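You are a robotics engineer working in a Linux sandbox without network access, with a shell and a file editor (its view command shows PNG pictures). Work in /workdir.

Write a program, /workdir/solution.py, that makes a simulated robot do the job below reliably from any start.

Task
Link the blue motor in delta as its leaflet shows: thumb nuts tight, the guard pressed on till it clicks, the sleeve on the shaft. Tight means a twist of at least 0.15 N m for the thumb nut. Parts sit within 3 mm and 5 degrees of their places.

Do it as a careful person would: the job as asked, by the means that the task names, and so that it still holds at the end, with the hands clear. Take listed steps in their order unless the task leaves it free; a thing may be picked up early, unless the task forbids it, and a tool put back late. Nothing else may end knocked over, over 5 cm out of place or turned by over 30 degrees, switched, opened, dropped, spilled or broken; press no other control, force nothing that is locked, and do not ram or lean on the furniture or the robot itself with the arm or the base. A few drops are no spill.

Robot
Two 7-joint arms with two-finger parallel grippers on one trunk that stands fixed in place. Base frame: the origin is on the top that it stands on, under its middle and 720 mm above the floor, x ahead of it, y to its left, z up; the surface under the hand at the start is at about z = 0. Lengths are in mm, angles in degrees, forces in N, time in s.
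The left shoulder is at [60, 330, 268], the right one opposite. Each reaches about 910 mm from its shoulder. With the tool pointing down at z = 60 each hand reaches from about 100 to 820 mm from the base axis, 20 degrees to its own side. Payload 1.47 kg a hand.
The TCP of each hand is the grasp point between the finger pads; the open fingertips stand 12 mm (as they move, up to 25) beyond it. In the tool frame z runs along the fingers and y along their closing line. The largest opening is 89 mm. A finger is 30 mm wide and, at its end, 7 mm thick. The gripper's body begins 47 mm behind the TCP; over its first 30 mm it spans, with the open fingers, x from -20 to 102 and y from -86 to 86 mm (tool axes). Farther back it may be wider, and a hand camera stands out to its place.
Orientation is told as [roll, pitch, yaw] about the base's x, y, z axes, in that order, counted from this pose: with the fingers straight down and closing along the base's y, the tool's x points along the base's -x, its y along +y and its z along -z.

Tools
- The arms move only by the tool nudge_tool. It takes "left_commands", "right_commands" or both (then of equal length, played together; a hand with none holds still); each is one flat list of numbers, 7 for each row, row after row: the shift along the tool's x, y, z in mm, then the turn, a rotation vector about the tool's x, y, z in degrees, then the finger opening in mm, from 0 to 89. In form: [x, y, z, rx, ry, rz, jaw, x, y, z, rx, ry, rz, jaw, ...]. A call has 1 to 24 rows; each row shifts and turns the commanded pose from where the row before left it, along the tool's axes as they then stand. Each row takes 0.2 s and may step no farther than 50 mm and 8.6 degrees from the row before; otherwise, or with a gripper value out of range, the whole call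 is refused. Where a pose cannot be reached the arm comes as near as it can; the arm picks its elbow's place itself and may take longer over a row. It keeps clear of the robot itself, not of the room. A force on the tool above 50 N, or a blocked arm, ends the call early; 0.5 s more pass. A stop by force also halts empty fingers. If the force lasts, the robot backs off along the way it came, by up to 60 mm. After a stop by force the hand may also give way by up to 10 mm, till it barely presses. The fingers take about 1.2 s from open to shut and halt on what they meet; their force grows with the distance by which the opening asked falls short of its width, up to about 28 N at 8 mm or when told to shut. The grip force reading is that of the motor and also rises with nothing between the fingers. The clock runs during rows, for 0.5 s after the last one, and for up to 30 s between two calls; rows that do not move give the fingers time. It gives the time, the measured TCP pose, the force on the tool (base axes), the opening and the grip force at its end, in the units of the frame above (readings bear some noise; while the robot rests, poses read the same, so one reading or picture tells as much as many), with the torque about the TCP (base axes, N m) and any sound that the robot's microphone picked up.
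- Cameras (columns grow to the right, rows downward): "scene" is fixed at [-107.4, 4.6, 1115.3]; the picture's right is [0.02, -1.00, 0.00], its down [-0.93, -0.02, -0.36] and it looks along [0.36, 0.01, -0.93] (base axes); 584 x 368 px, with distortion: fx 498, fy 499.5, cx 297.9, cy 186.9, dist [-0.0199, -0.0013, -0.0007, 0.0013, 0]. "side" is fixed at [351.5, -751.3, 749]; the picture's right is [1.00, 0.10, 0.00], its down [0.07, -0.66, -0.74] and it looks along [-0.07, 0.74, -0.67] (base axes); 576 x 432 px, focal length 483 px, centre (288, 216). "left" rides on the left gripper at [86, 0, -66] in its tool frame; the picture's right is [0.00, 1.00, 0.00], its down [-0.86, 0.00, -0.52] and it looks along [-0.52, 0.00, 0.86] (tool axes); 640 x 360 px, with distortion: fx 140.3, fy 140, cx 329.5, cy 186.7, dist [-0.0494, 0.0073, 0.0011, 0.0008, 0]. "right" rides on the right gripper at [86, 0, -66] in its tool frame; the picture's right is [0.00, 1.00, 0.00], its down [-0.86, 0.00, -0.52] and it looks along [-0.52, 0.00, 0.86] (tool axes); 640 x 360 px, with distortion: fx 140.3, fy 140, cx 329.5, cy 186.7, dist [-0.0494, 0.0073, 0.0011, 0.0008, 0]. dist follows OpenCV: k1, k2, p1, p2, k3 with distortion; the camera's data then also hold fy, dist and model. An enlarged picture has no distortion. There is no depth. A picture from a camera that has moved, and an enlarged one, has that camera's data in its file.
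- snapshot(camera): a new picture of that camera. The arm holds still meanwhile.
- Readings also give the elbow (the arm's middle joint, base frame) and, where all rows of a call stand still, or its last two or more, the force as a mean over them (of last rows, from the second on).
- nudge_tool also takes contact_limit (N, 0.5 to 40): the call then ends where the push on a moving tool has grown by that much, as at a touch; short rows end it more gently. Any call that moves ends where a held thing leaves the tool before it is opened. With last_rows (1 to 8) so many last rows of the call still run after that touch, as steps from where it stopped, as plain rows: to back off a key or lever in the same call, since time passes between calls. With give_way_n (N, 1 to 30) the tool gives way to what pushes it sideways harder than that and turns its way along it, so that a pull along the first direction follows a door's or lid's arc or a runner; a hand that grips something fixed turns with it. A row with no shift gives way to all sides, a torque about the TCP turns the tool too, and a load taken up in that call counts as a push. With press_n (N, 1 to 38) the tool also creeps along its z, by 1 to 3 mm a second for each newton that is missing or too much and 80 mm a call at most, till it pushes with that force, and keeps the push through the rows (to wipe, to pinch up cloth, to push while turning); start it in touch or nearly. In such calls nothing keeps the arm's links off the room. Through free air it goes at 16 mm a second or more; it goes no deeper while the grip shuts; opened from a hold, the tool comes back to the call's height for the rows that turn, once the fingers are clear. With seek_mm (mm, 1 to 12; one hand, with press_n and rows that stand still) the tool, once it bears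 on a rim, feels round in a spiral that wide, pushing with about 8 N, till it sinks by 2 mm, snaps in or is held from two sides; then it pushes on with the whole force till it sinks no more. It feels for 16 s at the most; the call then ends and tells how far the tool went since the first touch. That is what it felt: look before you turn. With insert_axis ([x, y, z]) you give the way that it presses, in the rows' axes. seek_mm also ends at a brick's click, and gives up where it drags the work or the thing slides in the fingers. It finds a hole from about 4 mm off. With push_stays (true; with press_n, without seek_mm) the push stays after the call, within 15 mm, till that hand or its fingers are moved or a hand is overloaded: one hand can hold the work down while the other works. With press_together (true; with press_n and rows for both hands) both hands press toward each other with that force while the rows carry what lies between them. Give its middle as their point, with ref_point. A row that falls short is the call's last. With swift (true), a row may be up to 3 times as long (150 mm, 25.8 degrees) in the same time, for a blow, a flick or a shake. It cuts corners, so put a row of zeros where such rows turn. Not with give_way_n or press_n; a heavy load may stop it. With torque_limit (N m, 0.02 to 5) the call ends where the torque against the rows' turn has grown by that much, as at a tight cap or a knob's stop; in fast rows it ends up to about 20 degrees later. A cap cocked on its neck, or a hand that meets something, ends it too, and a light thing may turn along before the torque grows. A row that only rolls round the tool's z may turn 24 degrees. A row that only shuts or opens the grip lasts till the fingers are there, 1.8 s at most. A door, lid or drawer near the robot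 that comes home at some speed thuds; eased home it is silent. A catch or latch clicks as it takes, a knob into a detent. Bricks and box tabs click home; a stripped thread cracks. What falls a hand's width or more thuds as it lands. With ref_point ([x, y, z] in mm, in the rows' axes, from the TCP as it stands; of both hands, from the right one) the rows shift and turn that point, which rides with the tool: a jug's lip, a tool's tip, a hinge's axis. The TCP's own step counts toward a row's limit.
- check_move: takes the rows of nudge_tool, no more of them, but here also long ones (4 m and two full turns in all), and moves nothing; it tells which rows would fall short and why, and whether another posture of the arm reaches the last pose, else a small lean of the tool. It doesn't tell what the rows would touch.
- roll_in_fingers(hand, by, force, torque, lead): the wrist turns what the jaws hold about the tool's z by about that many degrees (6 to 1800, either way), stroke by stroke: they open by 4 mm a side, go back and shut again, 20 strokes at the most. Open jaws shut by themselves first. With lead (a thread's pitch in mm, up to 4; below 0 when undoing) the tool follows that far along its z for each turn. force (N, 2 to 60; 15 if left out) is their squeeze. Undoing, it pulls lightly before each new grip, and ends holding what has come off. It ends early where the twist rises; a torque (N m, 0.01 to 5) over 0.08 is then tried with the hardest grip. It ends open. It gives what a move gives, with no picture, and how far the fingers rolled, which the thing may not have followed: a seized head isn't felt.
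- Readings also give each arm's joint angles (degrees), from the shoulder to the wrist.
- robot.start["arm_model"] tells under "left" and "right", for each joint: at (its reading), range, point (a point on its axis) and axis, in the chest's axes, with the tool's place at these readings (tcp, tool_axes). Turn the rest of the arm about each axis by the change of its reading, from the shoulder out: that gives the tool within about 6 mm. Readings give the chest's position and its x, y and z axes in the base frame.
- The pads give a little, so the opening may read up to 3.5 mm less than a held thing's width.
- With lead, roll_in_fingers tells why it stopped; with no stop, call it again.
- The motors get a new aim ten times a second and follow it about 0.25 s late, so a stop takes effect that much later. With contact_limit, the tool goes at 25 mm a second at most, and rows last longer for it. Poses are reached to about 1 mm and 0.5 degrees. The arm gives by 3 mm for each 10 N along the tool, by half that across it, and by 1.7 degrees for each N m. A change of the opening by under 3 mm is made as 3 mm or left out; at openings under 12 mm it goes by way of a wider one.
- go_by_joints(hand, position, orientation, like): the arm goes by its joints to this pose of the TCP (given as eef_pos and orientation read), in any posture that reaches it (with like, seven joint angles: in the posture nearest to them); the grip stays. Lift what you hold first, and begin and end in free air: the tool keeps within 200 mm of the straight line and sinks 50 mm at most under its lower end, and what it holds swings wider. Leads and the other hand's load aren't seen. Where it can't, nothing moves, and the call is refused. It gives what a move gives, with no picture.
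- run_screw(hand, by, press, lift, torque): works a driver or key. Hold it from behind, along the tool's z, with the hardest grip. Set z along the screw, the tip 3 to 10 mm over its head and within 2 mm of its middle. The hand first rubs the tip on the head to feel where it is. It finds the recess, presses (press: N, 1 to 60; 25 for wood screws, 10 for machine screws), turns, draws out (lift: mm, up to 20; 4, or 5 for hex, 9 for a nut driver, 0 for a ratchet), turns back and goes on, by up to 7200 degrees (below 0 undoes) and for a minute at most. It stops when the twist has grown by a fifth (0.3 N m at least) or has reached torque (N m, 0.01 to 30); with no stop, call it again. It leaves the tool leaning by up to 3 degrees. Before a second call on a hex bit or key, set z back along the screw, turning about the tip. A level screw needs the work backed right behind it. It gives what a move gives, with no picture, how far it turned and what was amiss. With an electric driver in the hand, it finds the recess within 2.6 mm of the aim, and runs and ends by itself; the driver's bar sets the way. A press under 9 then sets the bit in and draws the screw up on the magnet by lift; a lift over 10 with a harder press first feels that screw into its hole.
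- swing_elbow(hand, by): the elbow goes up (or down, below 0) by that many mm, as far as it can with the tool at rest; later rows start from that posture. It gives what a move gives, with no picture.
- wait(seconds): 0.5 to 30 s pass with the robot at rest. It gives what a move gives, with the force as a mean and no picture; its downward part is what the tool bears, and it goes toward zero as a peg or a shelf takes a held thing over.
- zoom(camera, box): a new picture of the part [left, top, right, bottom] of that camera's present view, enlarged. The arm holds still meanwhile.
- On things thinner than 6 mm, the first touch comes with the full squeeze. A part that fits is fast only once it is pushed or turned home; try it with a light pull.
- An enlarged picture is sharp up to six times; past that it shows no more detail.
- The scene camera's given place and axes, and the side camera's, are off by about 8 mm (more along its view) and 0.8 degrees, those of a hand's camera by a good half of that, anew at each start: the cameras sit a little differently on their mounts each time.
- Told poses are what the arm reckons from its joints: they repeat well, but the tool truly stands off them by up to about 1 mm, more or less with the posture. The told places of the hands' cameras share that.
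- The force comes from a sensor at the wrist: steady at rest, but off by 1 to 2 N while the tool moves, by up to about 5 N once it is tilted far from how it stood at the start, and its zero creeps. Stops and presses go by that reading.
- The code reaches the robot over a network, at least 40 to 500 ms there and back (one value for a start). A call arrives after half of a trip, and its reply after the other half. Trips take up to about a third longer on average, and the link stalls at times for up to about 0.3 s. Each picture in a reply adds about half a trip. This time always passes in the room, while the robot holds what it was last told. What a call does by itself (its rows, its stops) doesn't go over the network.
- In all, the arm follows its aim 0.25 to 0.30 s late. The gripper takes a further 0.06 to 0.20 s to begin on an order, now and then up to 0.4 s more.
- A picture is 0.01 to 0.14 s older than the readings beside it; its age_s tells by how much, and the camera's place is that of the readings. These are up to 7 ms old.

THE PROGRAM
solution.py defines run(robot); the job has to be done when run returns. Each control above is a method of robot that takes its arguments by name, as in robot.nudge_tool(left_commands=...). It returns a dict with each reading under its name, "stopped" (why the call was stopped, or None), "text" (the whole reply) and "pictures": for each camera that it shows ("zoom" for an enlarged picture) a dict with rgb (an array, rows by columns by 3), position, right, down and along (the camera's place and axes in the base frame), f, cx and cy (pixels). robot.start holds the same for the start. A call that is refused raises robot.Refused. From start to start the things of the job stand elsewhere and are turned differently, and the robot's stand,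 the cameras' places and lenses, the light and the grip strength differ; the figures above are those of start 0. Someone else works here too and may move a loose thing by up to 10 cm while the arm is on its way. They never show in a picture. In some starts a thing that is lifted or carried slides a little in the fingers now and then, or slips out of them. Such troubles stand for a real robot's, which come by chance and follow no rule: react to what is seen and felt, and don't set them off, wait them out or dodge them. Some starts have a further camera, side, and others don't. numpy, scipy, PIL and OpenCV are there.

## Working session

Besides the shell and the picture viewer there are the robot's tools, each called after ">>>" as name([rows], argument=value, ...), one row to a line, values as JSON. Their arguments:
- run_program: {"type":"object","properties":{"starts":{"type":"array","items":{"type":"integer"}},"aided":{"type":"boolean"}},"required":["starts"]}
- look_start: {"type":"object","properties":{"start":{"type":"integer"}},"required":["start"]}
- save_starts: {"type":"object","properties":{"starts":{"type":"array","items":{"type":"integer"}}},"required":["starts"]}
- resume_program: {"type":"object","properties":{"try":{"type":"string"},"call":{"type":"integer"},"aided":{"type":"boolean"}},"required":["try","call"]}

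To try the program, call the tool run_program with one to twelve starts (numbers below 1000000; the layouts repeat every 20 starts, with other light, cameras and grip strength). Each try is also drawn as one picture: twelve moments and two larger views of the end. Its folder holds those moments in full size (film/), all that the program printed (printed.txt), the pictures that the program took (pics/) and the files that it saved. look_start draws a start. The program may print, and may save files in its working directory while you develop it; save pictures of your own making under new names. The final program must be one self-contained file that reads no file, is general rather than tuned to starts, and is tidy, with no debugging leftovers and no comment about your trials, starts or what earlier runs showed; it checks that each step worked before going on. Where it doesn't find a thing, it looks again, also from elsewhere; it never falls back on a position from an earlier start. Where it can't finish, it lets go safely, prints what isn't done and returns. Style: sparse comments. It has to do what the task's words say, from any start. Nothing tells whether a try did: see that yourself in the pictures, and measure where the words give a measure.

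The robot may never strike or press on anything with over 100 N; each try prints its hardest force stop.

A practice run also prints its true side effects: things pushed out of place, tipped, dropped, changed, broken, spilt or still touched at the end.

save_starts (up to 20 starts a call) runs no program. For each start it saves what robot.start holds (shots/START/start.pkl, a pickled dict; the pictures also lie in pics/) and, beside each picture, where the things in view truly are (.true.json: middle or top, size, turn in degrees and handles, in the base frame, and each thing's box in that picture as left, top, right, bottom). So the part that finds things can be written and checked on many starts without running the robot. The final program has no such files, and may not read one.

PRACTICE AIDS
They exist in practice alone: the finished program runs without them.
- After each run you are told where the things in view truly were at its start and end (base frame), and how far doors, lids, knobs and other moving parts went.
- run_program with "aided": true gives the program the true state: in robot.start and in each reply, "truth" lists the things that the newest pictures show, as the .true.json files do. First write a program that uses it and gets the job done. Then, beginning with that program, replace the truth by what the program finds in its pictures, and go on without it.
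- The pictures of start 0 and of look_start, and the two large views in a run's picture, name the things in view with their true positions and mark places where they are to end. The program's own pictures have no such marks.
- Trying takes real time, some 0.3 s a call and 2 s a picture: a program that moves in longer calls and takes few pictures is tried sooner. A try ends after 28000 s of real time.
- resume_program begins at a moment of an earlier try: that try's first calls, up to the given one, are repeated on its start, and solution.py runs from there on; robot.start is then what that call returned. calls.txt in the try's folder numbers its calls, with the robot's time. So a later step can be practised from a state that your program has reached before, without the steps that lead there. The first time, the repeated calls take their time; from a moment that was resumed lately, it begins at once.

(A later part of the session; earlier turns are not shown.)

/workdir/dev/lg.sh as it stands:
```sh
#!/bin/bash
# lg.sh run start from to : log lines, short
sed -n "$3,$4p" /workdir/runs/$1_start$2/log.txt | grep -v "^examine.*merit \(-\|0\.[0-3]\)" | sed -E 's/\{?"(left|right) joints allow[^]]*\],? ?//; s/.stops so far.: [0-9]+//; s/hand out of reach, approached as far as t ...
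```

```bash
cd /workdir; cat src/a_geom.py; cat src/b_view.py; cat src/c_fit.py
```

```text
"""Links the motor in delta: three links, six thumb nuts, the guard and the shaft sleeve.

Poses are 4x4 matrices in mm. The motor's frame has its origin in the middle of the
terminal plate's top, z up and the shaft toward -y.
"""
import collections
import functools
import heapq
import itertools

import cv2
import numpy as np
from numpy.linalg import inv, norm
from scipy import ndimage
from scipy.optimize import least_squares
from scipy.spatial import ConvexHull
from scipy.spatial.transform import Rotation

X, Y, Z = np.eye(3)


# ---------------------------------------------------------------- poses

def frame(position=(0, 0, 0), axes=np.eye(3)):
    pose = np.eye(4)
    pose[:3, :3], pose[:3, 3] = axes, position
    return pose


def shift(x=0.0, y=0.0, z=0.0):
    return frame((x, y, z))


def turn(axis, degrees=1.0):
    return frame(axes=cv2.Rodrigues(np.multiply(axis, np.radians(degrees)))[0])


def apply(pose, points):
    return np.asarray(points, float) @ pose[:3, :3].T + pose[:3, 3]


def rotvec(pose):
    return Rotation.from_matrix(pose[:3, :3]).as_rotvec(degrees=True)


def unit(vector):
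    return vector / norm(vector)


def angle(a, b):
    return np.degrees(np.arccos(np.clip(unit(a) @ unit(b), -1, 1)))


def heading(vector):
    return np.degrees(np.arctan2(vector[1], vector[0]))


def wrap(degrees):
    return (degrees + 180) % 360 - 180


def swing(a, b):
    """The shortest turn that takes direction a to direction b."""
    axis = np.cross(a, b)
    return turn(axis / norm(axis) if norm(axis) > 1e-9 else X, angle(a, b))


def pointing_down(position, toward):
    """A tool pose with the fingers down and the camera's side toward that heading."""
    return frame(position) @ turn(Z, toward) @ turn(X, 180)


def bearing(tool):
    """Where the camera's side of a tool would face with its lean taken out."""
    return heading((tool[0, 0] - tool[1, 1], tool[1, 0] + tool[0, 1]))


def gap(a, b):
    return norm(a[:3, 3] - b[:3, 3])


# ---------------------------------------------------------------- pictures

class View:
    """A picture with its camera; that of a hand follows the arm's present calibration."""

    def __init__(self, picture, arm=None, tool=None):
        self.arm, self.tool = arm, tool
        self.jaw = arm.opening if arm else None
        self.rgb = cv2.GaussianBlur(np.asarray(picture['rgb'], np.float32), (0, 0), 0.8)
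        self.focal = np.array([picture['f'], picture.get('fy', picture['f'])], float)
        self.centre = np.array([picture['cx'], picture['cy']], float)
        self.dist = picture.get('dist')
        self.told = frame(picture['position'],
                          np.c_[picture['right'], picture['down'], picture['along']])

    @property
    def pose(self):
        return self.tool @ self.arm.mount if self.arm else self.told

    @property
    def white(self):
        return self.arm.white if self.arm else np.ones(3, np.float32)

    def pixels(self, local):
        xy = local[..., :2] / np.maximum(local[..., 2:], 1e-3)
        if self.dist is not None:
            r2 = np.minimum((xy ** 2).sum(-1, keepdims=True), 9)
            xy = xy * (1 + self.dist[0] * r2 + self.dist[1] * r2 ** 2)
        return xy * self.focal + self.centre

    def project(self, points):
        return self.pixels(apply(inv(self.pose), points))

    def ray(self, uv):
        way = self.pose[:3, :3] @ [*((np.asarray(uv) - self.centre) / self.focal), 1]
        return way / norm(way)

    def at_height(self, uv, z):
        eye, way = self.pose[:3, 3], self.ray(uv)
        return eye + way * (z - eye[2]) / min(way[2], -1e-3)

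    def scale(self, point):
        """Pixels per mm at that point."""
        return self.focal[0] / max(apply(inv(self.pose), point)[2], 1)

    def shows(self, uv, margin=0):
        height, width = self.rgb.shape[:2]
        return np.all((uv >= margin) & (uv <= np.array([width, height]) - 1 - margin), axis=-1)

    def sample(self, uv):
        colours = cv2.remap(self.rgb, uv.astype(np.float32), None, cv2.INTER_LINEAR,
                            borderMode=cv2.BORDER_REPLICATE)
        return colours / self.white


def find_plate(views):
    """The place where a light patch is flanked by the motor's blue, summed over views."""
    grid = np.stack(np.meshgrid(np.arange(100, 600, 2.5), np.arange(-450, 450, 2.5),
                                [PLATE_Z], indexing='ij'), -1)[:, :, 0]
    total = np.zeros(grid.shape[:2])
    for view in views:
        uv = view.project(grid)
        rgb = view.sample(uv) * view.shows(uv)[..., None]
        blue = (rgb[..., 2] > 1.35 * rgb[..., 0] + 4).astype(float)
        light = ((rgb.min(-1) > 70) & (rgb[..., 0] > 0.9 * rgb[..., 2])
                 & (rgb[..., 2] > 0.58 * rgb[..., 0])).astype(float)
        ends = ndimage.uniform_filter(blue, (24, 12))
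        flanks = np.sqrt(np.abs(np.roll(ends, 32, 1) * np.roll(ends, -30, 1)))
        total += ndimage.uniform_filter(light, (32, 44)) ** 3 * flanks
    total = ndimage.gaussian_filter(total, 2)
    best = np.unravel_index(total.argmax(), total.shape)
    return grid[best] if total[best] > 0.15 else None


# ---------------------------------------------------------------- shapes

class Solid:
    """A convex piece of a model, or a flat mark that shows toward `facing`."""

    def __init__(self, points, tone=None, facing=None, hole=False):
        self.points, self.tone = np.array(points, float), tone
        self.facing, self.hole = facing, hole
        self.planes = None
        if facing is None:
            self.planes = np.unique(ConvexHull(self.points).equations.round(5), axis=0)

    def moved(self, pose):
        facing = None if self.facing is None else pose[:3, :3] @ self.facing
        return Solid(apply(pose, self.points), self.tone, facing, self.hole)

    def distance(self, points):
        return (points @ self.planes[:, :3].T + self.planes[:, 3]).max(-1)

    def entry(self, eye, rays, grow=0.0):
        """The share of each ray at which it enters the solid, infinite if it misses."""
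        slopes = rays @ self.planes[:, :3].T
        slopes[np.abs(slopes) < 1e-9] = 1e-9
        cuts = (grow - self.planes[:, :3] @ eye - self.planes[:, 3]) / slopes
        first = np.where(slopes < 0, cuts, -np.inf).max(1)
        return np.where(first < np.where(slopes > 0, cuts, np.inf).min(1), first, np.inf)


def block(low, high, bevel=0.0):
    """The corners of a box, its edges rounded off by the bevel."""
    points = []
    for signs in itertools.product((-1, 1), repeat=3):
        corner = np.where(np.array(signs) > 0, high, low) - bevel * np.array(signs)
        for way in ((1, 0, 0), (0, 1, 0), (0, 0, 1), (1, 1, 0), (1, 0, 1), (0, 1, 1)):
            points.append(corner + bevel * np.multiply(signs, way) / norm(way))
    return np.unique(points, axis=0)


def lathe(profile, x=0.0, y=0.0, sides=20):
    """The points of a turned body about z, from (radius, height) pairs."""
    return [(x + r * np.cos(a), y + r * np.sin(a), z) for r, z in profile
            for a in np.arange(sides) * 2 * np.pi / sides]


PLATE_Z, BOARD, TABLE = 155.4, -146.0, -155.4
STUDS = [(x, y) for y in (-40, 0, 40) for x in (20, -20)]
PLATE = [Solid(block((-42.9, -59.9, -4.6), (42.9, 59.9, 0), 1.5), 'cream')] + [
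    Solid(lathe([(2.7, 0.3), (2.7, 11), (1.7, 12)], x, y), 'brass') for x, y in STUDS]
SHAFT_TIP = shift(0, -129.8, -79) @ turn(X, 90) @ turn(Z, 90)
MOTOR_REAR = (0, 116, -79)
SHAFT = [Solid(lathe([(7, -29), (7, -0.6), (6.4, 0)]), 'steel')]
LINK = [Solid(block((-7.9, -7.3, 1.7), (7.9, 7.3, 10.8), 1.5), 'blue'),
        Solid(block((-27.7, -6.9, 0), (27.7, 6.9, 1.7)), 'brass')] + [
    Solid(lathe([(3.1, 0.85)], x), 'brass', way, True) for x in (-20, 20) for way in (Z, -Z)]
NUT = [Solid(lathe([(10.3, 11), (10.3, 23)], sides=24), 'black'),
       Solid(lathe([(7.3, 0), (7.3, 11)]), 'brass'),
       Solid(lathe([(3.15, 23)]), 'bore', Z), Solid(lathe([(3, 0)]), 'bore', -Z)]
SLEEVE = [Solid(lathe([(10.9, 0), (10.9, 30.8), (9.4, 32.7)]), 'yellow'),
          Solid(lathe([(7, 0)]), 'bore', -Z)]
GUARD = [Solid(lathe([(10.4, 36), (12.7, 56)]), 'black'),
         Solid(block((-46.5, -63.5, 0), (46.5, 63.5, 36)), 'grey'),
         Solid(block((-46.5, -63.5, 36), (46.5, 63.5, 36)), 'grey', Z)]
SHEET = np.array([(x, y, z) for x, z in ((0, 0), (134, 265)) for y in (-210, 210)], float)
LEAFLET = [Solid(SHEET, 'cream', Z - 2 * X)]


def fingertip(opening):
    return np.interp(opening, (40, 89), (25, 12))


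def fingers(opening):
    tip = fingertip(opening)
    pad = block((-15, opening / 2, tip - 55), (15, opening / 2 + 7, tip))
    back = block((-9, opening / 2, tip - 70), (9, opening / 2 + 14, tip - 9))
    return [Solid(part * (1, side, 1)) for part in (pad, back) for side in (-1, 1)]


# ---------------------------------------------------------------- fitting shapes to pictures

# How the log of red, green and blue changes from a tone out to its surroundings.
CONTRAST = {'black': (0.6, 0.5, 0.4), 'bore': (0.5, 0.5, 0.5), 'blue': (0.9, 0.2, -0.8),
            'brass': (-0.45, -0.45, 0.9), 'yellow': (-0.45, -0.55, 1.0), 'grey': (1.0, 0, -1.0),
            'cream': (-0.9, -0.4, 0), 'steel': (0.5, 0, -0.5)}
FREE = (20, 20, 20, 30, 30, 30)
SWELL = 1.0


def blockers_of(view, scene):
    blockers = list(scene)
    if view.arm:
        blockers.append((fingers(view.jaw), view.tool))
    return blockers


def blocked(points, view, blockers):
    hidden = np.zeros(len(points), bool)
    for solids, pose in blockers:
        eye, local = apply(inv(pose), view.pose[:3, 3]), apply(inv(pose), points)
        for solid in solids:
            if solid.planes is not None:
                hidden |= solid.entry(eye, local - eye, 0.8) < 1
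    return hidden


def outline(model, pose, view, blockers):
    """Visible points on the model's outlines, their outward normals in the picture, their solids."""
    to_camera = inv(view.pose) @ pose
    eye = inv(to_camera)[:3, 3]
    points, normals, pieces = [np.zeros((0, 3))], [np.zeros((0, 2))], [np.zeros(0, int)]
    for number, solid in enumerate(model):
        if solid.facing is not None and (eye - solid.points[0]) @ solid.facing < 0:
            continue
        uv = view.pixels(apply(to_camera, solid.points))
        a = cv2.convexHull(uv.astype(np.float32), returnPoints=False).ravel()
        b = np.roll(a, -1)
        sides = uv[b] - uv[a]
        lengths = norm(sides, axis=1) + 1e-9
        ends = np.cumsum(lengths)
        count = int(np.clip(ends[-1] / 4, 6, 150))
        along = (np.arange(count) + 0.5) * ends[-1] / count
        k = np.searchsorted(ends, along)
        share = ((ends[k] - along) / lengths[k])[:, None]
        points.append(share * solid.points[a[k]] + (1 - share) * solid.points[b[k]])
        normals.append(sides[k, ::-1] * (1, -1) / lengths[k, None] * (-1 if solid.hole else 1))
        pieces.append([number] * count)
    points, normals, pieces = (np.concatenate(a) for a in (points, normals, pieces))
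    seen = view.shows(view.pixels(apply(to_camera, points)), 4)
    seen &= ~blocked(apply(pose, points), view, blockers)
    for solid in model:
        if solid.planes is not None:
            seen &= solid.entry(eye, points - eye, -0.8 if len(model) == 1 else -0.25) > 0.99
    return points[seen], normals[seen], pieces[seen]


def contrasts_of(model, pieces):
    return np.array([CONTRAST[solid.tone] for solid in model])[pieces]


def find_edges(view, uv, normals, contrasts, reach):
    """How far along each normal the likeliest edge lies, in pixels, and its strength."""
    step = max(0.7, reach / 12)
    count = int(reach / step) + 3
    offsets = np.arange(-count, count + 1) * step
    lines = uv[:, None] + offsets[:, None] * normals[:, None]
    aside = normals[:, None, ::-1] * (1.3, -1.3)
    colours = (view.sample(lines - aside) + view.sample(lines) + view.sample(lines + aside)) / 3
    slopes = (colours[:, 2:] - colours[:, :-2]) / (2 * min(step, 1.5))
    level = ndimage.uniform_filter1d(colours, max(3, int(6 / step) | 1), 1)[:, 1:-1]
    slopes /= level + 12
    strength = np.maximum((slopes * contrasts[:, None]).sum(-1), 0) + 0.35 * norm(slopes, axis=-1)
    offsets = offsets[1:-1]
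    peak = (strength[:, 1:-1] >= strength[:, 2:]) & (strength[:, 1:-1] >= strength[:, :-2])
    near = np.exp(-(offsets[1:-1] / reach) ** 2)
    rows, best = np.arange(len(uv)), (strength[:, 1:-1] * peak * near).argmax(1) + 1
    before, top, after = (strength[rows, best + k] for k in (-1, 0, 1))
    fine = np.clip(0.5 * (before - after) / (before - 2 * top + after - 1e-9), -0.5, 0.5)
    return offsets[best] + fine * step, top * peak[rows, best - 1]


def match(model, pose, view, blockers, reach):
    """Outline points with the edge found for each: points, normals, solids, misses, trust."""
    points, normals, pieces = outline(model, pose, view, blockers)
    if len(points) == 0:
        return points, normals, pieces, np.zeros(0), np.zeros(0)
    misses, strength = find_edges(view, view.project(apply(pose, points)), normals,
                                  contrasts_of(model, pieces), reach)
    return points, normals, pieces, misses, np.clip((strength - 0.015) / 0.035, 0, 1)


def fit(model, pose, views, leeway=FREE, reaches=(4, 2, 1, 0.5), axes=np.eye(3), scene=(),
        expected=None):
    """Moves the model onto the edges in the views.

    leeway gives the likely shift (mm) and turn (degrees) from the expected pose, about the axes;
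    reaches the distances (mm) at which edges are looked for, round by round. Blur makes things
    look fatter or thinner, so each solid's outline may also swell a little.
    """
    heart = np.concatenate([solid.points for solid in model]).mean(0)
    expected = pose if expected is None else expected
    blockers = [blockers_of(view, scene) for view in views]
    spread = np.r_[leeway, [SWELL] * len(model)] + 1e-3
    for reach in reaches:
        centre, slopes, misses, trusts = apply(pose, heart), [], [], []
        for view, hiding in zip(views, blockers):
            pixels = max(2.0, reach * view.scale(centre))
            points, normals, pieces, miss, trust = match(model, pose, view, hiding, pixels)
            points = apply(pose, points)
            local = apply(inv(view.pose), points)
            pull = normals * view.focal / local[:, 2:]
            pull = np.c_[pull, -(pull * local[:, :2]).sum(1) / local[:, 2]] @ view.pose[:3, :3].T
            slopes.append(np.c_[pull @ axes, np.radians(np.cross(points - centre, pull)) @ axes,
                                np.eye(len(model))[pieces]] / pixels)
            misses.append(miss / pixels)
            trusts.append(trust)
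        slopes, misses, trusts = (np.concatenate(a) for a in (slopes, misses, trusts))
        moved = np.r_[(centre - apply(expected, heart)) @ axes, rotvec(pose @ inv(expected)) @ axes,
                      np.zeros(len(model))]
        step, stiff = 0 * spread, 0.5 / spread ** 2 / max(reach, 0.5) ** 2
        for width in (0.7, 0.4, 0.3):
            weighted = slopes.T * trusts / (1 + ((misses - slopes @ step) / width) ** 2) ** 2
            step = np.linalg.solve(weighted @ slopes + np.diag(stiff),
                                   weighted @ misses - stiff * moved)
        pose = frame(centre + axes @ step[:3]) @ turn(axes @ step[3:6]) @ frame(-centre) @ pose
    return pose


def support(model, pose, view, scene=()):
    """The share of the model's visible outline that has an edge under it."""
    *_, misses, trust = match(model, pose, view, blockers_of(view, scene), 3.0)
    return (trust / (1 + (misses / 1.3) ** 4)).sum() / (len(trust) + 3)


def relief(model, pose, view, scene=()):
    """The share of a light model's visible outline at which the surroundings are darker."""
    points, normals, _ = outline(model, pose, view, blockers_of(view, scene))
    if len(points) < 10:
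        return 0.0
    uv = view.project(apply(pose, points))
    inner, outer = (view.sample(uv[:, None] + side * normals[:, None] * [[2], [4], [6]]).sum((1, 2))
                    for side in (-1, 1))
    return np.clip(np.log((inner + 50) / (outer + 50)) / 0.15, -1, 1).mean()


def slide(model, pose, view, radius, level=False, scene=(), count=3):
    """The best few poses, with scores, from shifting the model about in the picture."""
    points, normals, pieces = outline(model, pose, view, blockers_of(view, scene))
    if len(points) < 10:
        return [(0.0, pose)]
    every = len(points) // 120 + 1
    points, normals = apply(pose, points[::every]), normals[::every]
    contrasts = contrasts_of(model, pieces[::every])
    centre = points.mean(0)
    scale, cells = view.scale(centre), int(np.clip(radius * 1.1, 6, 16))
    step = radius * scale / cells
    shifts = np.stack(np.meshgrid(*[np.arange(-cells, cells + 1) * step] * 2), -1)
    uv = view.project(points)[:, None] + shifts.reshape(-1, 2)
    across = max(0.8 * step, 1.5) * normals[:, None]
    change = np.log((view.sample(uv + across) + 12) / (view.sample(uv - across) + 12))
    score = np.clip((change * contrasts[:, None]).sum(-1), -0.15, 0.3).mean(0) / 0.3
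    if model[0].tone in ('black', 'blue', 'yellow'):
        heart = model[0].points.mean(0)
        inner = view.project(apply(pose, heart + 0.7 * (model[0].points[::3] - heart)))
        inner = view.sample(inner[:, None] + shifts.reshape(-1, 2))
        score += 0.3 * has_tone(model[0].tone, inner).mean(0)
    score = score.reshape(shifts.shape[:2])
    peaks = np.argwhere(score == ndimage.maximum_filter(score, 3))
    found = []
    for i, j in sorted(peaks, key=lambda ij: -score[tuple(ij)])[:count]:
        way = view.pose[:3, :2] @ shifts[i, j] / scale
        if level:
            way = view.at_height(view.project(centre + way), centre[2]) - centre
        found.append((score[i, j], frame(way) @ pose))
    return found


def track(model, pose, view, radius, leeway=FREE, axes=np.eye(3), scene=()):
    """The model's pose within about that radius of the one given, and its support."""
    reaches = [reach for reach in (5, 3) if reach < radius / 2] + [2, 1.5, 1, 0.5]
    found = []
    for _, guess in [(0, pose)] + slide(model, pose, view, radius, leeway[2] < 1, scene):
        guess = fit(model, guess, [view], leeway, reaches, axes, scene, pose)
        found.append((guess, support(model, guess, view, scene)))
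    return max(found, key=lambda pair: pair[1])


def adjust_mount(sightings):
    """The camera's mount and the plate's pose that explain sightings from several sides."""
    seen = [(view.tool, inv(view.pose) @ pose) for view, pose in sightings]

    def poses(x):
        return MOUNT @ frame(x[:3]) @ turn(x[3:6]), frame(x[6:9]) @ turn(Z, x[9])

    def misses(x):
        mount, plate = poses(x)
        errors = [inv(plate) @ tool @ mount @ pose for tool, pose in seen]
        return np.concatenate([x[:3] / 8, x[3:6] / 0.3] + [
            np.r_[error[:3, 3] / 0.5, rotvec(error) / 0.25] for error in errors])

    x = [0] * 6 + [*sightings[0][1][:3, 3], heading(sightings[0][1][:3, 0])]
    for loss in ('soft_l1', 'cauchy'):
        x = least_squares(misses, x, loss=loss, f_scale=2).x
    return poses(x)


# ---------------------------------------------------------------- telling the parts

def spins(step, *leans, full=360):
    return [turn(Z, yaw) @ lean for lean in leans for yaw in range(0, full, step)]


MODELS = {'link': LINK, 'nut': NUT, 'guard': GUARD, 'sleeve': SLEEVE}
ENDS = [np.eye(4), turn(X, 180)]
RESTS = {'link': spins(15, *ENDS, full=180) + spins(15, turn(X, 90)),
         'nut': ENDS + spins(30, turn(Y, 90)),
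         'guard': spins(10, np.eye(4), full=180),
         'sleeve': ENDS + spins(30, turn(Y, 90))}
LEANS = {'link': spins(20, turn(Y, 15), turn(X, 30)), 'nut': spins(45, turn(Y, 60), turn(Y, 120)),
         'guard': [], 'sleeve': []}
SPOTS = {'dark': ((-0.4, -0.4, -0.2), 6, 21, 0.14, ('nut', 'guard')),
         'blue': ((-1, 0, 1), 3, 16, 0.3, ('link',)),
         'yellow': ((0.4, 0.6, -1), 5, 23, 0.3, ('sleeve', 'nut'))}


@functools.lru_cache
def corners(kind):
    return np.concatenate([solid.points for solid in MODELS[kind]])


def middle(kind, pose):
    return apply(pose, (corners(kind).min(0) + corners(kind).max(0)) / 2)


def resting(kind, pose, floor):
    """The pose in which a part let go like that comes to lie."""
    up = pose[2, :3]
    ups = [Z * 1.2, -Z] + ([Y, -Y] if kind == 'link' else [unit(up * (1, 1, 0) + 1e-6 * X)])
    level = swing(pose[:3, :3] @ max(ups, key=lambda way: way @ up), Z) @ frame(axes=pose[:3, :3])
    over = (middle(kind, pose) - middle(kind, level)) * (1, 1, 0)
    return frame(over + (floor - apply(level, corners(kind))[:, 2].min()) * Z) @ level


def spots(view, centre, radius, pitch=1.5):
    """Dark, blue and yellow patches of a part's size, near a point and at its height."""
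    steps = np.arange(-radius - 24, radius + 24, pitch)
    grid = centre + np.stack(np.meshgrid(steps, steps, [0], indexing='ij'), -1)[:, :, 0]
    uv = view.project(grid)
    logs = np.log(view.sample(uv) + 10)
    inside = view.shows(uv, 2) & (norm(grid - centre, axis=-1) < radius)
    found = []
    for name, (weights, core, ring, least, _) in SPOTS.items():
        feature = ndimage.gaussian_filter(logs @ weights, 1.5 / pitch)
        around = [np.roll(feature, np.round(ring / pitch * np.array([np.cos(a), np.sin(a)]))
                          .astype(int), (0, 1)) for a in np.arange(16) * np.pi / 8]
        score = ndimage.gaussian_filter(feature, core / pitch / 1.4) - np.sort(around, 0)[11]
        peaks = (score == ndimage.maximum_filter(score, int(20 / pitch))) & (score > least) & inside
        found += [(score[i, j] / least, name, grid[i, j]) for i, j in np.argwhere(peaks)]
    found.sort(key=lambda spot: -spot[0])
    return [spot[1:] for spot in found
            if not blocked(spot[2][None], view, blockers_of(view, ()))[0]]


def has_tone(tone, rgb):
    red, green, blue = np.moveaxis(rgb + 4, -1, 0)
    pale = rgb.min(-1) + 12 > 0.7 * rgb.max(-1)
    golden = (blue < 0.53 * green) | (green > 0.84 * red) & (
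        (blue < 0.8 * green) & (green > 170) | (blue < 0.92 * green) & (green > 240))
    bluish = (blue > 1.35 * red) | (blue > np.maximum(red, green) + 10) & (blue > 115)
    return {'black': pale & (green < 125), 'grey': pale, 'blue': bluish,
            'brass': golden, 'yellow': golden}[tone]


def agreement(model, pose, view, scene=()):
    """The share of the model's visible face that has its colour, piece by piece."""
    solids = [solid for solid in model if solid.planes is not None]
    eye, shares, counts = apply(inv(pose), view.pose[:3, 3]), [], []
    for solid in solids:
        centre = solid.points.mean(0)
        points = np.concatenate([centre + share * (solid.points - centre)
                                 for share in np.arange(0.25, 0.9, 0.15)])
        entries = np.array([other.entry(eye, points - eye, 0 if other is solid else 0.7)
                            for other in solids])
        points = apply(pose, points[entries.argmin(0) == solids.index(solid)])
        uv = view.project(points)
        uv = uv[view.shows(uv) & ~blocked(points, view, blockers_of(view, scene))]
        if len(uv):
            shares.append(has_tone(solid.tone, view.sample(uv[None])).mean())
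            counts.append(len(uv) / len(solid.points) * (1 if solid is solids[0] else 0.5))
    return np.average(shares, weights=counts) if counts else 0.0


def merit(kind, pose, view, scene=()):
    model = MODELS[kind]
    return support(model, pose, view, scene) * (0.3 + 0.7 * agreement(model, pose, view, scene))


def identify(kind, view, uv, floor, scene=()):
    """The best pose, and its merit, of such a part near that pixel, lying on that height."""
    model = MODELS[kind]
    heart = model[0].points.mean(0)
    guesses, found = [], []
    for number, lean in enumerate(RESTS[kind] + LEANS[kind]):
        height = floor + apply(lean, heart)[2] - apply(lean, corners(kind))[:, 2].min()
        pose = frame(view.at_height(uv, height)) @ lean @ frame(-heart)
        score, pose = slide(model, pose, view, 9, True, scene, 1)[0]
        guesses.append((score, pose, number >= len(RESTS[kind])))
    guesses.sort(key=lambda guess: -guess[0])
    for leaning, count in ((False, 5), (True, 3)):
        for pose in [guess[1] for guess in guesses if guess[2] == leaning][:count]:
            tilt = 15 * leaning
            pose = fit(model, pose, [view], (20, 20, 4, tilt, tilt, 30), (4, 3, 2, 1.5, 1, 1, 0.5),
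                       scene=scene)
            found.append((pose, merit(kind, pose, view, scene) - 0.05 * leaning))
    return max(found, key=lambda pair: pair[1])
```

```bash
cd /workdir; for f in runs/0{17,18,19,20,21,22,23,24,25,26,28}_start*/log.txt; do [ -f $f ] || continue; grep -n "held thing left" $f | while IFS=: read n rest; do echo "$f:$n"; head -$n $f | grep "^pick .* hold" | tail -1 | cut -c1-100; head -$((n-1)) $f | grep "^  #.* t=" | tail -1 | cut -c1-90; echo "$rest" | cut -c1-90; tail -n +$n $f | grep -m1 -o "'heard': '[a-z ]*'" ; tail -n +$n $f | head -30 | grep -m2 "^examine.*merit 0\.[6-9]" | cut -c1-100; done; done 2>/dev/null
```

```text
runs/018_start11/log.txt:298
pick right nut hold 3 [ 274.2 -357.8   43.9] z[-0. -0. -1.] x-4.2
  #256 t=411.6 r n=4 [273.8, -357.8, 104.1] [0.0, 0.2, 175.5] F [0.0, 0.1, -0.3] Tz 0.01 o
  #259 t=414.7 r n=15 [274.1, -354.8, 276.9] [0.2, 0.3, 176.0] F [-0.2, -0.2, 0.0] Tz 0.01
'heard': 'thud'
examine -> #263 nut [ 262.6 -339.7   19.7] tilt 90 x-19 merit 0.85
examine -> #269 nut [ 382.7 -233.7   20.9] tilt 0 x2 merit 0.93
runs/018_start11/log.txt:392
pick right nut hold 0 [ 271.7 -335.8   39.4] z[-0. -0. -1.] x-49.3
  #332 t=548.9 r n=0 [271.5, -335.6, 99.2] [0.2, -0.2, 130.8] F [-0.1, -0.3, 0.0] Tz 0.0 o
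  #334 t=551.8 r n=6 [488.3, -408.4, 90.2] [0.1, -1.3, 134.7] F [-0.3, -0.1, 0.1] Tz 0.0 o
examine -> #348 nut [297.5  70.8  24.9] tilt 122 x-89 merit 0.63
runs/020_start10/log.txt:254
pick left nut hold 9 [360.3  43.5  43.5] z[-0.1  -0.01 -0.99] x4.3
  #202 t=296.2 l n=1 [279.3, -28.4, 202.0] [-0.1, -6.8, 165.2] F [0.9, 2.2, -29.5] Tz -0.0
  #204 t=297.5 l n=8 [282.1, -33.5, 294.8] [0.2, -6.3, 163.5] F [-0.2, 0.2, -0.7] Tz 0.0 o
runs/020_start13/log.txt:1919
pick left guard hold 9 [322.9 347.6  74.8] z[ 0.  0. -1.] x-62.6
  #1490 t=2126.6 l n=1 [322.8, 347.4, 75.0] [0.0, 0.2, 117.3] F [-0.2, -0.4, 0.1] Tz -0.04
  #1491 t=2128.1 l n=4 [323.7, 347.5, 135.7] [0.0, -0.2, 117.4] F [0.3, -0.1, 0.2] Tz -0.0
'heard': 'snap'
examine -> #1494 guard [321.6 346.9  36.8] tilt 0 x162 merit 0.87
examine -> #1501 guard [322.4 346.7  36.6] tilt 0 x162 merit 0.90
runs/020_start4/log.txt:1529
pick left guard hold 8 [309.8 258.8  74.1] z[ 0.  0. -1.] x-37.4
  #1193 t=2062.1 l n=4 [308.9, 258.8, 134.1] [0.4, 0.2, 142.7] F [-0.1, -2.3, -1.5] Tz 0.0
  #1196 t=2064.7 l n=11 [308.8, 256.6, 277.6] [-0.1, 0.0, 142.2] F [-0.1, -2.2, 0.0] Tz 0.
'heard': 'snap'
examine -> #1199 guard [310.2 260.2  36.1] tilt 0 x18 merit 0.96
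examine -> #1208 guard [310.5 259.6  36.1] tilt 0 x18 merit 0.97
runs/020_start6/log.txt:765
pick right sleeve hold 12 [ 195.8 -312.4   42.9] z[-0.41  0.   -0.91] x-0.4
  #675 t=1235.3 r n=6 [341.9, -456.2, 88.3] [0.0, 11.5, 179.8] F [-0.2, 0.1, -0.3] Tz -0.0
  #676 t=1236.7 r n=6 [343.7, -455.4, 71.4] [0.0, 11.4, 179.7] F [-0.3, -0.2, -0.5] Tz 0.0
runs/020_start7/log.txt:518
pick left nut hold 5 [395.8 -90.8  43.9] z[-0. -0. -1.] x-3.9
  #451 t=755.6 l n=1 [395.4, -91.0, 43.5] [0.1, 0.2, 176.0] F [0.5, 0.1, -0.3] Tz -0.01 o 
  #452 t=757.4 l n=4 [396.2, -90.6, 104.2] [-0.2, -0.1, 176.0] F [0.3, -0.2, -0.7] Tz -0.0
'heard': 'snap'
examine -> #466 nut [296.6 -88.   20.9] tilt 0 x-3 merit 0.93
runs/025_start103/log.txt:1086
pick left guard hold 9 [409.9 235.1  75.1] z[ 0.  0. -1.] x-44.9
  #1033 t=1445.5 l n=1 [410.1, 235.2, 75.5] [-0.4, 0.0, 135.0] F [0.5, 0.1, 0.5] Tz 0.04 o
  #1034 t=1447.0 l n=4 [409.9, 235.2, 135.5] [0.0, -0.1, 135.0] F [0.4, 0.0, 0.4] Tz 0.01 
'heard': 'snap'
examine -> #1037 guard [409.3 236.   37.1] tilt 0 x180 merit 0.93
examine -> #1053 guard [409.8 236.   36.6] tilt 0 x-0 merit 0.96
runs/025_start109/log.txt:229
pick right link hold 4 [133.8  20.2  36.7] z[-0. -0. -1.] x146.8
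  #237 t=256.7 r n=0 [332.0, -314.2, 229.7] [0.2, 0.3, -135.2] F [-0.8, 0.4, -0.4] Tz 0.01
  #239 t=257.9 r n=3 [333.0, -313.6, 131.5] [-0.3, -0.2, -135.1] F [-1.1, 0.1, -0.1] Tz 0.
'heard': 'thud'
examine -> #242 link [ 336.4 -311.1   14.1] tilt 0 x129 merit 0.92
examine -> #250 link [ 335.7 -309.1   14.1] tilt 0 x129 merit 0.89
runs/025_start115/log.txt:793
pick right nut hold 0 [ 399.1 -346.    37. ] z[ 0.56  0.56 -0.62] x45.2
  #767 t=1139.2 r n=0 [580.0, -401.8, 114.9] [-37.3, 6.4, 103.1] F [0.8, -0.3, -0.4] Tz 0.
  #768 t=1140.8 r n=0 [548.1, -398.4, 59.3] [-23.3, -13.1, 80.2] F [-1.0, -3.7, -2.2] Tz 0
'heard': 'snap'
examine -> #771 nut [ 530.7 -434.6    9.6] tilt 90 x-82 merit 0.91
runs/028_start104/log.txt:528
pick right nut hold 6 [ 403.5 -182.1   36.6] z[-0. -0. -1.] x-45.9
  #517 t=674.6 r n=4 [404.0, -182.4, 280.1] [0.0, 0.0, 134.2] F [0.2, 0.1, -1.0] Tz -0.01 
  #518 t=676.2 r n=0 [279.4, -19.8, 279.8] [0.6, 0.2, -166.8] F [-4.3, 2.8, 0.7] Tz 0.05 o
'heard': 'thud'
examine -> #521 nut [402.7   9.3  10.9] tilt 90 x-31 merit 0.78
runs/028_start106/log.txt:297
pick right nut hold 7 [ 131.1 -179.8   42.7] z[-0.   -0.31 -0.95] x89.6
  #298 t=320.2 r n=3 [131.1, -170.4, 230.1] [0.1, -18.0, -90.5] F [-0.7, 0.1, 0.6] Tz 0.03
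  #299 t=321.7 r n=0 [226.4, -97.6, 239.9] [-0.6, -19.5, -101.2] F [0.3, -2.2, -1.4] Tz -0
examine -> #302 nut [ 140.5 -249.9   19.3] tilt 90 x35 merit 0.89
examine -> #303 nut [ 116.2 -246.2    9.9] tilt 90 x-165 merit 0.89
runs/028_start112/log.txt:528
pick right nut hold 2 [ 451.6 -361.6   44.9] z[ 0. -0. -1.] x39.9
  #522 t=729.6 r n=4 [451.4, -361.5, 279.5] [-0.1, -0.3, -140.1] F [-0.3, -0.8, -0.8] Tz 0
  #523 t=731.6 r n=0 [407.9, -87.9, 280.4] [0.2, -0.3, -146.6] F [-1.8, 0.9, -0.6] Tz 0.0 
'heard': 'thud'
examine -> #526 nut [ 505.6 -258.2   11.3] tilt 90 x120 merit 0.91
runs/028_start113/log.txt:1151
pick left guard hold 9 [321.9 347.3  75.5] z[ 0.  0. -1.] x-62.6
  #1120 t=1453.0 l n=4 [321.4, 346.8, 135.3] [-0.1, 0.3, 117.6] F [0.5, -0.9, -1.1] Tz 0.0
  #1124 t=1455.2 l n=4 [320.9, 346.8, 277.6] [-0.2, 0.3, 117.6] F [0.2, -1.1, -0.5] Tz 0.0
'heard': 'thud'
examine -> #1127 guard [324.7 345.6  37.5] tilt 0 x161 merit 0.87
examine -> #1142 guard [325.2 345.7  37.4] tilt 0 x161 merit 0.88
runs/028_start128/log.txt:135
pick left link hold 0 [256.7 359.6  39.3] z[-0.09 -0.02 -1.  ] x-80.0
  #151 t=151.7 l n=4 [259.4, 360.0, 99.4] [5.0, 0.0, 100.2] F [-0.1, 0.5, -0.1] Tz -0.02 o
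  #155 t=153.5 l n=3 [258.8, 359.9, 106.6] [4.9, 0.0, 100.2] F [-0.4, 0.1, 0.0] Tz -0.02 o
examine -> #158 link [256.3 360.3  15.8] tilt 0 x100 merit 0.95
examine -> #169 link [197.3 284.9  15.8] tilt 0 x-0 merit 0.89
runs/028_start128/log.txt:657
pick right nut hold 0 [ 285.8 -415.3   28.8] z[ 0.13  0.78 -0.62] x80.8
  #637 t=878.0 r n=5 [281.3, -441.2, 280.6] [0.2, 51.9, -98.9] F [-1.0, -0.3, -0.1] Tz -0.
  #638 t=880.7 r n=0 [379.3, -381.6, 295.0] [-0.1, 3.2, -134.8] F [-0.7, -0.2, 0.0] Tz 0.0
examine -> #641 nut [ 335.  -246.9   21.4] tilt 0 x-2 merit 0.85
```

```bash
cd /workdir; dev/lg.sh 028 107 818 915 210
```

```text
  #812 t=1135.2 r n=1 [246.2 -170.1 101.6] [0.2 0.0 -90.0] F [0.3 0.5 -0.5] Tz 0.0 o 31.6 q 40 -35 0 171 0 45 -49 ez 537   
  #813 t=1136.4 r n=0 [245.8 -152.0 102.8] [-0.1 -12.0 -89.9] F [-0.3 0.2 -0.1] Tz 0.02 o 31.6 q 47 -23 3 161 -8 52 -35 ez 558 {'like': '48 -23 2 161 -9 52 -35'}  
  #815 t=1137.5 r n=1 [247.2 -153.0 102.4] [-0.2 -11.9 -89.5] F [-0.2 0.1 -0.5] Tz 0.0 o 31.6 q 47 -23 2 161 -9 52 -36 ez 558   
approach -> True
pick right sleeve hold 0 [ 246.2 -158.6   43.2] z[ 0.   -0.21 -0.98] x90.3
  #816 t=1140.0 r n=5 [245.9 -156.5 58.0] [0.5 -12.2 -89.6] F [0.2 -0.1 -0.1] Tz 0.0 o 31.6 q 45 -16 3 164 -12 41 -33 ez 564 {cl6}  
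  #817 t=1141.7 r n=5 [245.6 -157.9 43.3] [0.4 -12.2 -89.6] F [0.0 0.4 -0.4] Tz 0.01 o 31.6 q 44 -12 4 165 -13 37 -32 ez 565 {cl6}  
  #818 t=1143.3 r n=1 [245.9 -157.8 43.6] [0.4 -12.0 -89.8] F [1.3 -0.8 0.2] Tz -0.02 o 22.1 q 44 -13 3 165 -13 37 -32 ez 565   
  #819 t=1144.8 r n=4 [245.5 -151.9 103.9] [-0.1 -12.1 -89.7] F [-0.2 -0.3 -0.6] Tz 0.01 o 22.1 q 46 -24 3 161 -8 52 -35 ez 558   
sight_held [-15.1  -0.   26.6] z[ 0.98  0.   -0.21] x180.0
sight_held -> #820 True [-15.1  -0.   26.6] z[ 0.98  0.   -0.21] x180.0 0.87
pick -> True
  #823 t=1146.7 r n=2 [246.2 -152.4 179.7] [-0.1 -12.1 -89.6] F [0.1 0.0 -1.1] Tz -0.01 o 22.1 q 47 -32 3 153 -7 68 -38 ez 543   
  #824 t=1151.1 r n=0 [301.3 -49.6 179.7] [0.1 -12.3 89.2] F [-0.2 0.2 -0.2] Tz -0.01 o 22.1 q 45 -22 0 150 12 44 128 ez 559 {'like': '48 -22 -2 150 11 44 129'}  
  #826 t=1152.2 r n=1 [300.3 -49.6 133.0] [-0.1 -11.9 89.3] F [0.0 0.0 -0.1] Tz 0.01 o 22.1 q 46 -16 1 154 14 35 126 ez 564   
  #827 t=1154.3 r n=1 [300.3 -49.9 99.3] [0.2 -12.3 88.7] F [0.2 0.2 -0.6] Tz 0.02 o 22.1 q 47 -11 0 156 18 28 123 ez 566 {cl8}  
sight_held [-15.1  -0.   26.6] z[ 0.98  0.   -0.21] x180.0
sight_held -> #828 True [-15.1  -0.   26.6] z[ 0.98  0.   -0.21] x180.0 0.71
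sight_shaft -> #829 [303.1 110.4 155.6] z[ 0. -0.  1.] x-0.8 0.45
  #831 t=1156.5 r n=1 [300.9 -49.3 99.4] [0.1 -12.3 89.3] F [-0.1 0.3 -0.1] Tz 0.0 o 22.1 q 47 -11 0 155 18 28 122 ez 566   
line_up -> [301.3 -11.5  99.4] z[ 0.    0.21 -0.98] x-90.8
  #832 t=1158.3 r n=16 [300.8 -41.0 99.0] [0.2 -12.0 89.3] F [-0.1 -0.7 -0.3] Tz 0.0 o 22.1 q 47 -10 1 154 18 28 123 ez 566 {cl5} {'stopped': ' 6 (right hand): force by as much as was asked; the commanded pose 
  #833 t=1161.0 r n=10 [300.8 -40.9 98.9] [0.1 -12.0 89.0] F [0.3 -8.0 0.6] Tz 0.02 o 22.1 q 47 -10 2 154 18 28 124 ez 566 {'press_n': 8}  
  #834 t=1177.9 r n=5 [302.5 -40.3 98.9] [0.6 -11.7 88.9] F [-2.5 -7.7 -1.4] Tz 0.11 o 22.1 q 45 -9 3 153 18 28 123 ez 566 {'press_n': 8 'seek_mm': 4} {'the right tool went since the first touch': [1.7 0.7 0.1]
  #835 t=1178.9 r n=1 [302.5 -40.1 99.5] [0.4 -12.0 88.9] F [-0.2 -6.4 -1.6] Tz 0.06 o 22.1 q 45 -9 3 154 18 28 123 ez 566   
  #836 t=1180.2 r n=3 [303.4 -46.3 101.4] [0.1 -12.4 88.9] F [0.2 0.6 -0.1] Tz 0.02 o 22.1 q 45 -10 2 155 19 28 122 ez 566 {cl9}  
pulls_free -> True
  #837 t=1181.2 r n=1 [300.8 -49.3 98.8] [-0.2 -12.0 89.6] F [0.3 0.1 -0.2] Tz 0.01 o 22.1 q 45 -11 3 155 18 28 122 ez 566   
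insert -> WARN off [ -0.55 -37.81  -0.6 ] load [0. 0. 0.]
  #839 t=1182.3 r n=1 [300.9 -49.1 98.9] [-0.2 -12.0 89.6] F [0.2 0.1 0.0] Tz 0.0 o 22.1 q 45 -11 3 155 18 28 122 ez 566   
sight_held [-15.1  -0.   26.6] z[ 0.98  0.   -0.21] x180.0
sight_held -> #840 True [-15.1  -0.   26.6] z[ 0.98  0.   -0.21] x180.0 0.72
sight_shaft -> #841 [303.1 110.4 155.6] z[ 0. -0.  1.] x-0.8 0.46
  #843 t=1184.3 r n=1 [301.2 -50.2 98.9] [0.1 -12.4 89.0] F [-0.2 0.2 -0.5] Tz -0.01 o 22.1 q 45 -11 2 156 19 28 122 ez 566   
line_up -> [301.3 -11.5  99.4] z[ 0.    0.21 -0.98] x-90.8
  #844 t=1186.3 r n=17 [300.4 -40.5 98.4] [0.1 -12.4 89.0] F [0.4 -0.7 0.0] Tz 0.02 o 22.1 q 45 -10 3 154 19 27 123 ez 566 {cl5} {'stopped': ' 6 (right hand): force by as much as was asked; the commanded pose n
  #845 t=1189.0 r n=10 [300.7 -40.2 98.6] [0.3 -11.9 88.9] F [0.0 -8.0 1.0] Tz 0.03 o 22.1 q 45 -9 3 154 18 28 124 ez 566 {'press_n': 8}  
  #846 t=1206.0 r n=5 [301.3 -39.2 98.2] [0.4 -11.6 89.1] F [-2.5 -8.2 -0.3] Tz 0.08 o 22.1 q 44 -9 5 153 18 28 123 ez 566 {'press_n': 8 'seek_mm': 4} {'the right tool went since the first touch': [0.8 0.8 -0.1
  #847 t=1206.9 r n=1 [302.0 -39.3 99.0] [0.3 -11.8 89.2] F [-0.9 -4.2 -1.2] Tz 0.04 o 22.1 q 44 -9 5 153 19 28 123 ez 566   
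  #848 t=1208.2 r n=3 [303.0 -47.5 100.4] [0.1 -12.2 89.2] F [0.1 0.4 -0.4] Tz 0.01 o 22.1 q 43 -10 4 155 19 28 121 ez 566 {cl9}  
pulls_free -> True
  #849 t=1209.4 r n=1 [300.1 -50.2 100.0] [-0.3 -12.4 89.0] F [-0.5 0.2 0.0] Tz -0.02 o 22.1 q 43 -11 4 156 20 27 122 ez 566   
insert -> WARN off [ -1.25 -38.71   0.6 ] load [0. 0. 0.]
  #851 t=1210.5 r n=1 [300.6 -50.0 99.7] [-0.1 -12.3 89.0] F [0.1 0.3 0.0] Tz 0.0 o 22.1 q 43 -11 4 156 20 28 122 ez 566   
sight_held [-15.1  -0.   26.6] z[ 0.98  0.   -0.21] x180.0
sight_held -> #852 True [-15.1  -0.   26.6] z[ 0.98  0.   -0.21] x180.0 0.7
sight_shaft -> #853 [303.1 110.4 155.6] z[ 0. -0.  1.] x-0.8 0.45
  #855 t=1212.6 r n=1 [300.1 -49.2 99.5] [-0.1 -12.3 89.1] F [-0.2 0.2 0.3] Tz 0.0 o 22.1 q 43 -11 4 156 20 28 122 ez 566   
line_up -> [301.3 -11.5  99.4] z[ 0.    0.21 -0.98] x-90.8
  #856 t=1214.6 r n=16 [300.6 -39.6 99.6] [-0.1 -12.3 89.0] F [-0.2 -0.4 -0.7] Tz 0.0 o 22.1 q 43 -10 5 154 19 27 123 ez 566 {cl5} {'stopped': ' 7 (right hand): force by as much as was asked; the commanded pose
  #857 t=1217.4 r n=10 [300.7 -39.2 98.9] [0.1 -11.8 88.9] F [-0.1 -7.9 0.3] Tz 0.03 o 22.1 q 43 -9 5 154 19 28 124 ez 566 {'press_n': 8}  
  #858 t=1234.3 r n=5 [302.5 -38.5 98.9] [0.6 -11.7 89.0] F [-2.9 -8.0 0.4] Tz 0.11 o 22.1 q 42 -9 6 153 19 29 123 ez 566 {'press_n': 8 'seek_mm': 4} {'the right tool went since the first touch': [1.6 0.7 0.2]}
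  #859 t=1235.2 r n=1 [302.8 -38.5 99.1] [0.4 -11.7 89.0] F [-1.0 -5.7 -1.8] Tz 0.05 o 22.1 q 42 -9 6 153 19 28 123 ez 566   
  #860 t=1236.6 r n=3 [303.2 -46.3 100.8] [0.2 -12.2 89.0] F [0.0 0.2 -0.4] Tz 0.01 o 22.1 q 42 -10 6 154 20 28 121 ez 566 {cl9}  
pulls_free -> True
  #861 t=1237.5 r n=1 [300.6 -49.3 99.4] [-0.3 -12.5 89.1] F [-0.5 0.1 0.0] Tz 0.0 o 22.1 q 42 -11 6 156 20 27 121 ez 566   
insert -> WARN off [ -0.75 -37.81  -0.  ] load [0. 0. 0.]
put_down 
  #864 t=1247.5 r n=2 [300.6 -50.6 180.3] [-0.3 -12.5 89.1] F [-0.2 0.1 -0.3] Tz 0.0 o 22.1 q 39 -23 6 150 16 44 125 ez 558   
  #865 t=1250.0 r n=0 [221.2 -83.6 179.5] [-0.2 -12.1 -179.7] F [0.0 0.4 -0.4] Tz 0.02 o 22.1 q 49 -25 1 149 11 65 44 ez 555 {'like': '51 -25 -1 149 10 65 46'}  
  #867 t=1251.3 r n=2 [219.7 -83.2 103.1] [0.1 -12.3 179.6] F [-0.1 -0.1 0.0] Tz 0.01 o 22.1 q 50 -16 2 155 13 50 42 ez 564   
  #868 t=1254.1 r n=6 [215.2 -83.7 53.3] [0.0 -12.3 -179.8] F [0.0 0.4 -0.1] Tz 0.01 o 22.1 q 50 -8 2 158 16 39 39 ez 565 {cl6}  
  #869 t=1256.0 r n=6 [214.5 -83.2 43.3] [0.0 -12.3 -179.8] F [0.2 0.2 0.3] Tz 0.02 o 22.1 q 51 -6 2 158 17 36 38 ez 565 {cl4}  
  #870 t=1257.1 r n=1 [214.5 -83.3 43.2] [0.0 -12.3 -179.8] F [0.1 0.2 0.4] Tz 0.02 o 32.0 q 51 -6 2 158 17 36 38 ez 565   
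  #871 t=1258.7 r n=4 [220.5 -83.4 103.4] [0.0 -12.2 -179.9] F [-0.4 0.2 -0.3] Tz 0.01 o 32.0 q 49 -16 2 155 13 50 41 ez 564   
put_down -> [193.9 -83.3  20.5] z[ 1. -0.  0.] x-172.0
attempt -> False
attempt ======== shaft sleeve t=1258.7 real=2030 cpu=110
  #873 t=1260.6 r n=1 [220.3 -83.4 103.1] [0.0 -12.3 -179.8] F [-0.4 0.2 -0.2] Tz 0.01 o 32.0 q 49 -16 2 155 13 50 41 ez 564   
approach -> True
examine -> #874 sleeve [210.3 -85.4  20.5] tilt 90 x163 merit 0.89
recheck -> True
  #875 check right : row 2 (row 2: meets the robot's body; short by 14.0 mm and 43.0 degrees; other posture)
  #877 t=1263.5 r n=1 [220.3 -83.4 103.1] [0.0 -12.3 -179.8] F [-0.5 0.1 -0.2] Tz 0.01 o 32.0 q 49 -16 2 155 13 50 41 ez 564   
  #878 t=1267.3 r n=0 [200.8 -85.1 103.3] [-0.2 -12.0 0.3] F [-0.2 -0.1 -0.2] Tz 0.0 o 32.0 q 63 -29 3 168 -16 37 -102 ez 550 {'like': '64 -29 3 168 -16 37 -102'}  
  #880 t=1268.4 r n=1 [200.6 -85.1 102.1] [-0.2 -12.0 0.2] F [-0.4 0.2 0.0] Tz 0.0 o 32.0 q 63 -29 3 168 -16 37 -102 ez 550   
approach -> True
examine -> #881 sleeve [210.8 -85.1  20.5] tilt 90 x-2 merit 0.92
recheck -> True
  #883 t=1271.0 r n=1 [201.4 -85.9 103.2] [0.5 -12.1 0.5] F [0.1 0.1 0.0] Tz -0.01 o 32.0 q 63 -30 2 169 -16 36 -102 ez 548   
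approach -> True
pick right sleeve hold 0 [207.5 -85.1  43.2] z[ 0.21  0.   -0.98] x-179.7
  #884 t=1273.6 r n=5 [206.1 -85.2 57.4] [0.5 -12.1 0.5] F [0.3 0.6 0.2] Tz -0.02 o 32.0 q 58 -18 5 170 -23 23 -97 ez 563 {cl6}  
  #885 t=1275.3 r n=5 [207.0 -85.2 43.3] [0.2 -11.7 0.5] F [0.1 0.2 0.2] Tz 0.0 o 32.0 q 56 -14 6 170 -26 20 -95 ez 565 {cl6}  
  #886 t=1276.8 r n=1 [207.0 -85.1 43.3] [0.2 -11.7 0.5] F [0.2 0.2 0.2] Tz 0.01 o 21.8 q 56 -14 6 170 -26 20 -95 ez 565   
  #887 t=1278.4 r n=4 [200.8 -85.4 102.4] [0.0 -12.0 0.3] F [0.1 0.1 -0.4] Tz 0.0 o 21.8 q 63 -29 3 168 -16 37 -102 ez 549   
sight_held [-15.1  -0.   26.4] z[ 0.98  0.   -0.2 ] x180.0
sight_held -> #888 True [-15.1  -0.   26.4] z[ 0.98  0.   -0.2 ] x180.0 0.89
pick -> True
  #891 t=1280.3 r n=2 [200.7 -85.7 180.5] [0.1 -12.1 0.3] F [-0.2 0.2 -0.1] Tz 0.0 o 21.8 q 66 -40 2 161 -12 55 -106 ez 525   
  #892 t=1285.8 r n=0 [301.3 -49.3 180.2] [-0.1 -11.7 89.3] F [-0.2 -0.1 -0.3] Tz 0.01 o 21.8 q 44 -22 1 149 12 45 128 ez 559 {'like': '48 -22 -2 150 10 44 130'}  
  #894 t=1287.0 r n=1 [299.9 -49.5 132.6] [0.1 -11.6 88.9] F [0.5 0.0 -0.3] Tz 0.03 o 21.8 q 45 -16 2 153 15 35 126 ez 564   
  #895 t=1289.0 r n=1 [301.1 -48.9 99.5] [0.1 -11.6 88.9] F [0.2 -0.3 0.0] Tz 0.01 o 21.8 q 45 -11 2 155 17 28 124 ez 566 {cl8}  
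sight_held [-15.1  -0.   26.4] z[ 0.98  0.   -0.2 ] x180.0
sight_held -> #896 True [-15.1  -0.   26.4] z[ 0.98  0.   -0.2 ] x180.0 0.81
sight_shaft -> #897 [303.1 110.4 155.6] z[ 0. -0.  1.] x-0.8 0.45
  #899 t=1290.9 r n=1 [301.2 -48.9 99.7] [0.1 -11.6 89.4] F [0.2 -0.3 -0.1] Tz 0.02 o 21.8 q 46 -11 2 155 17 28 123 ez 566   
line_up -> [301.4 -11.3  99.4] z[ 0.    0.2  -0.98] x-90.8
```

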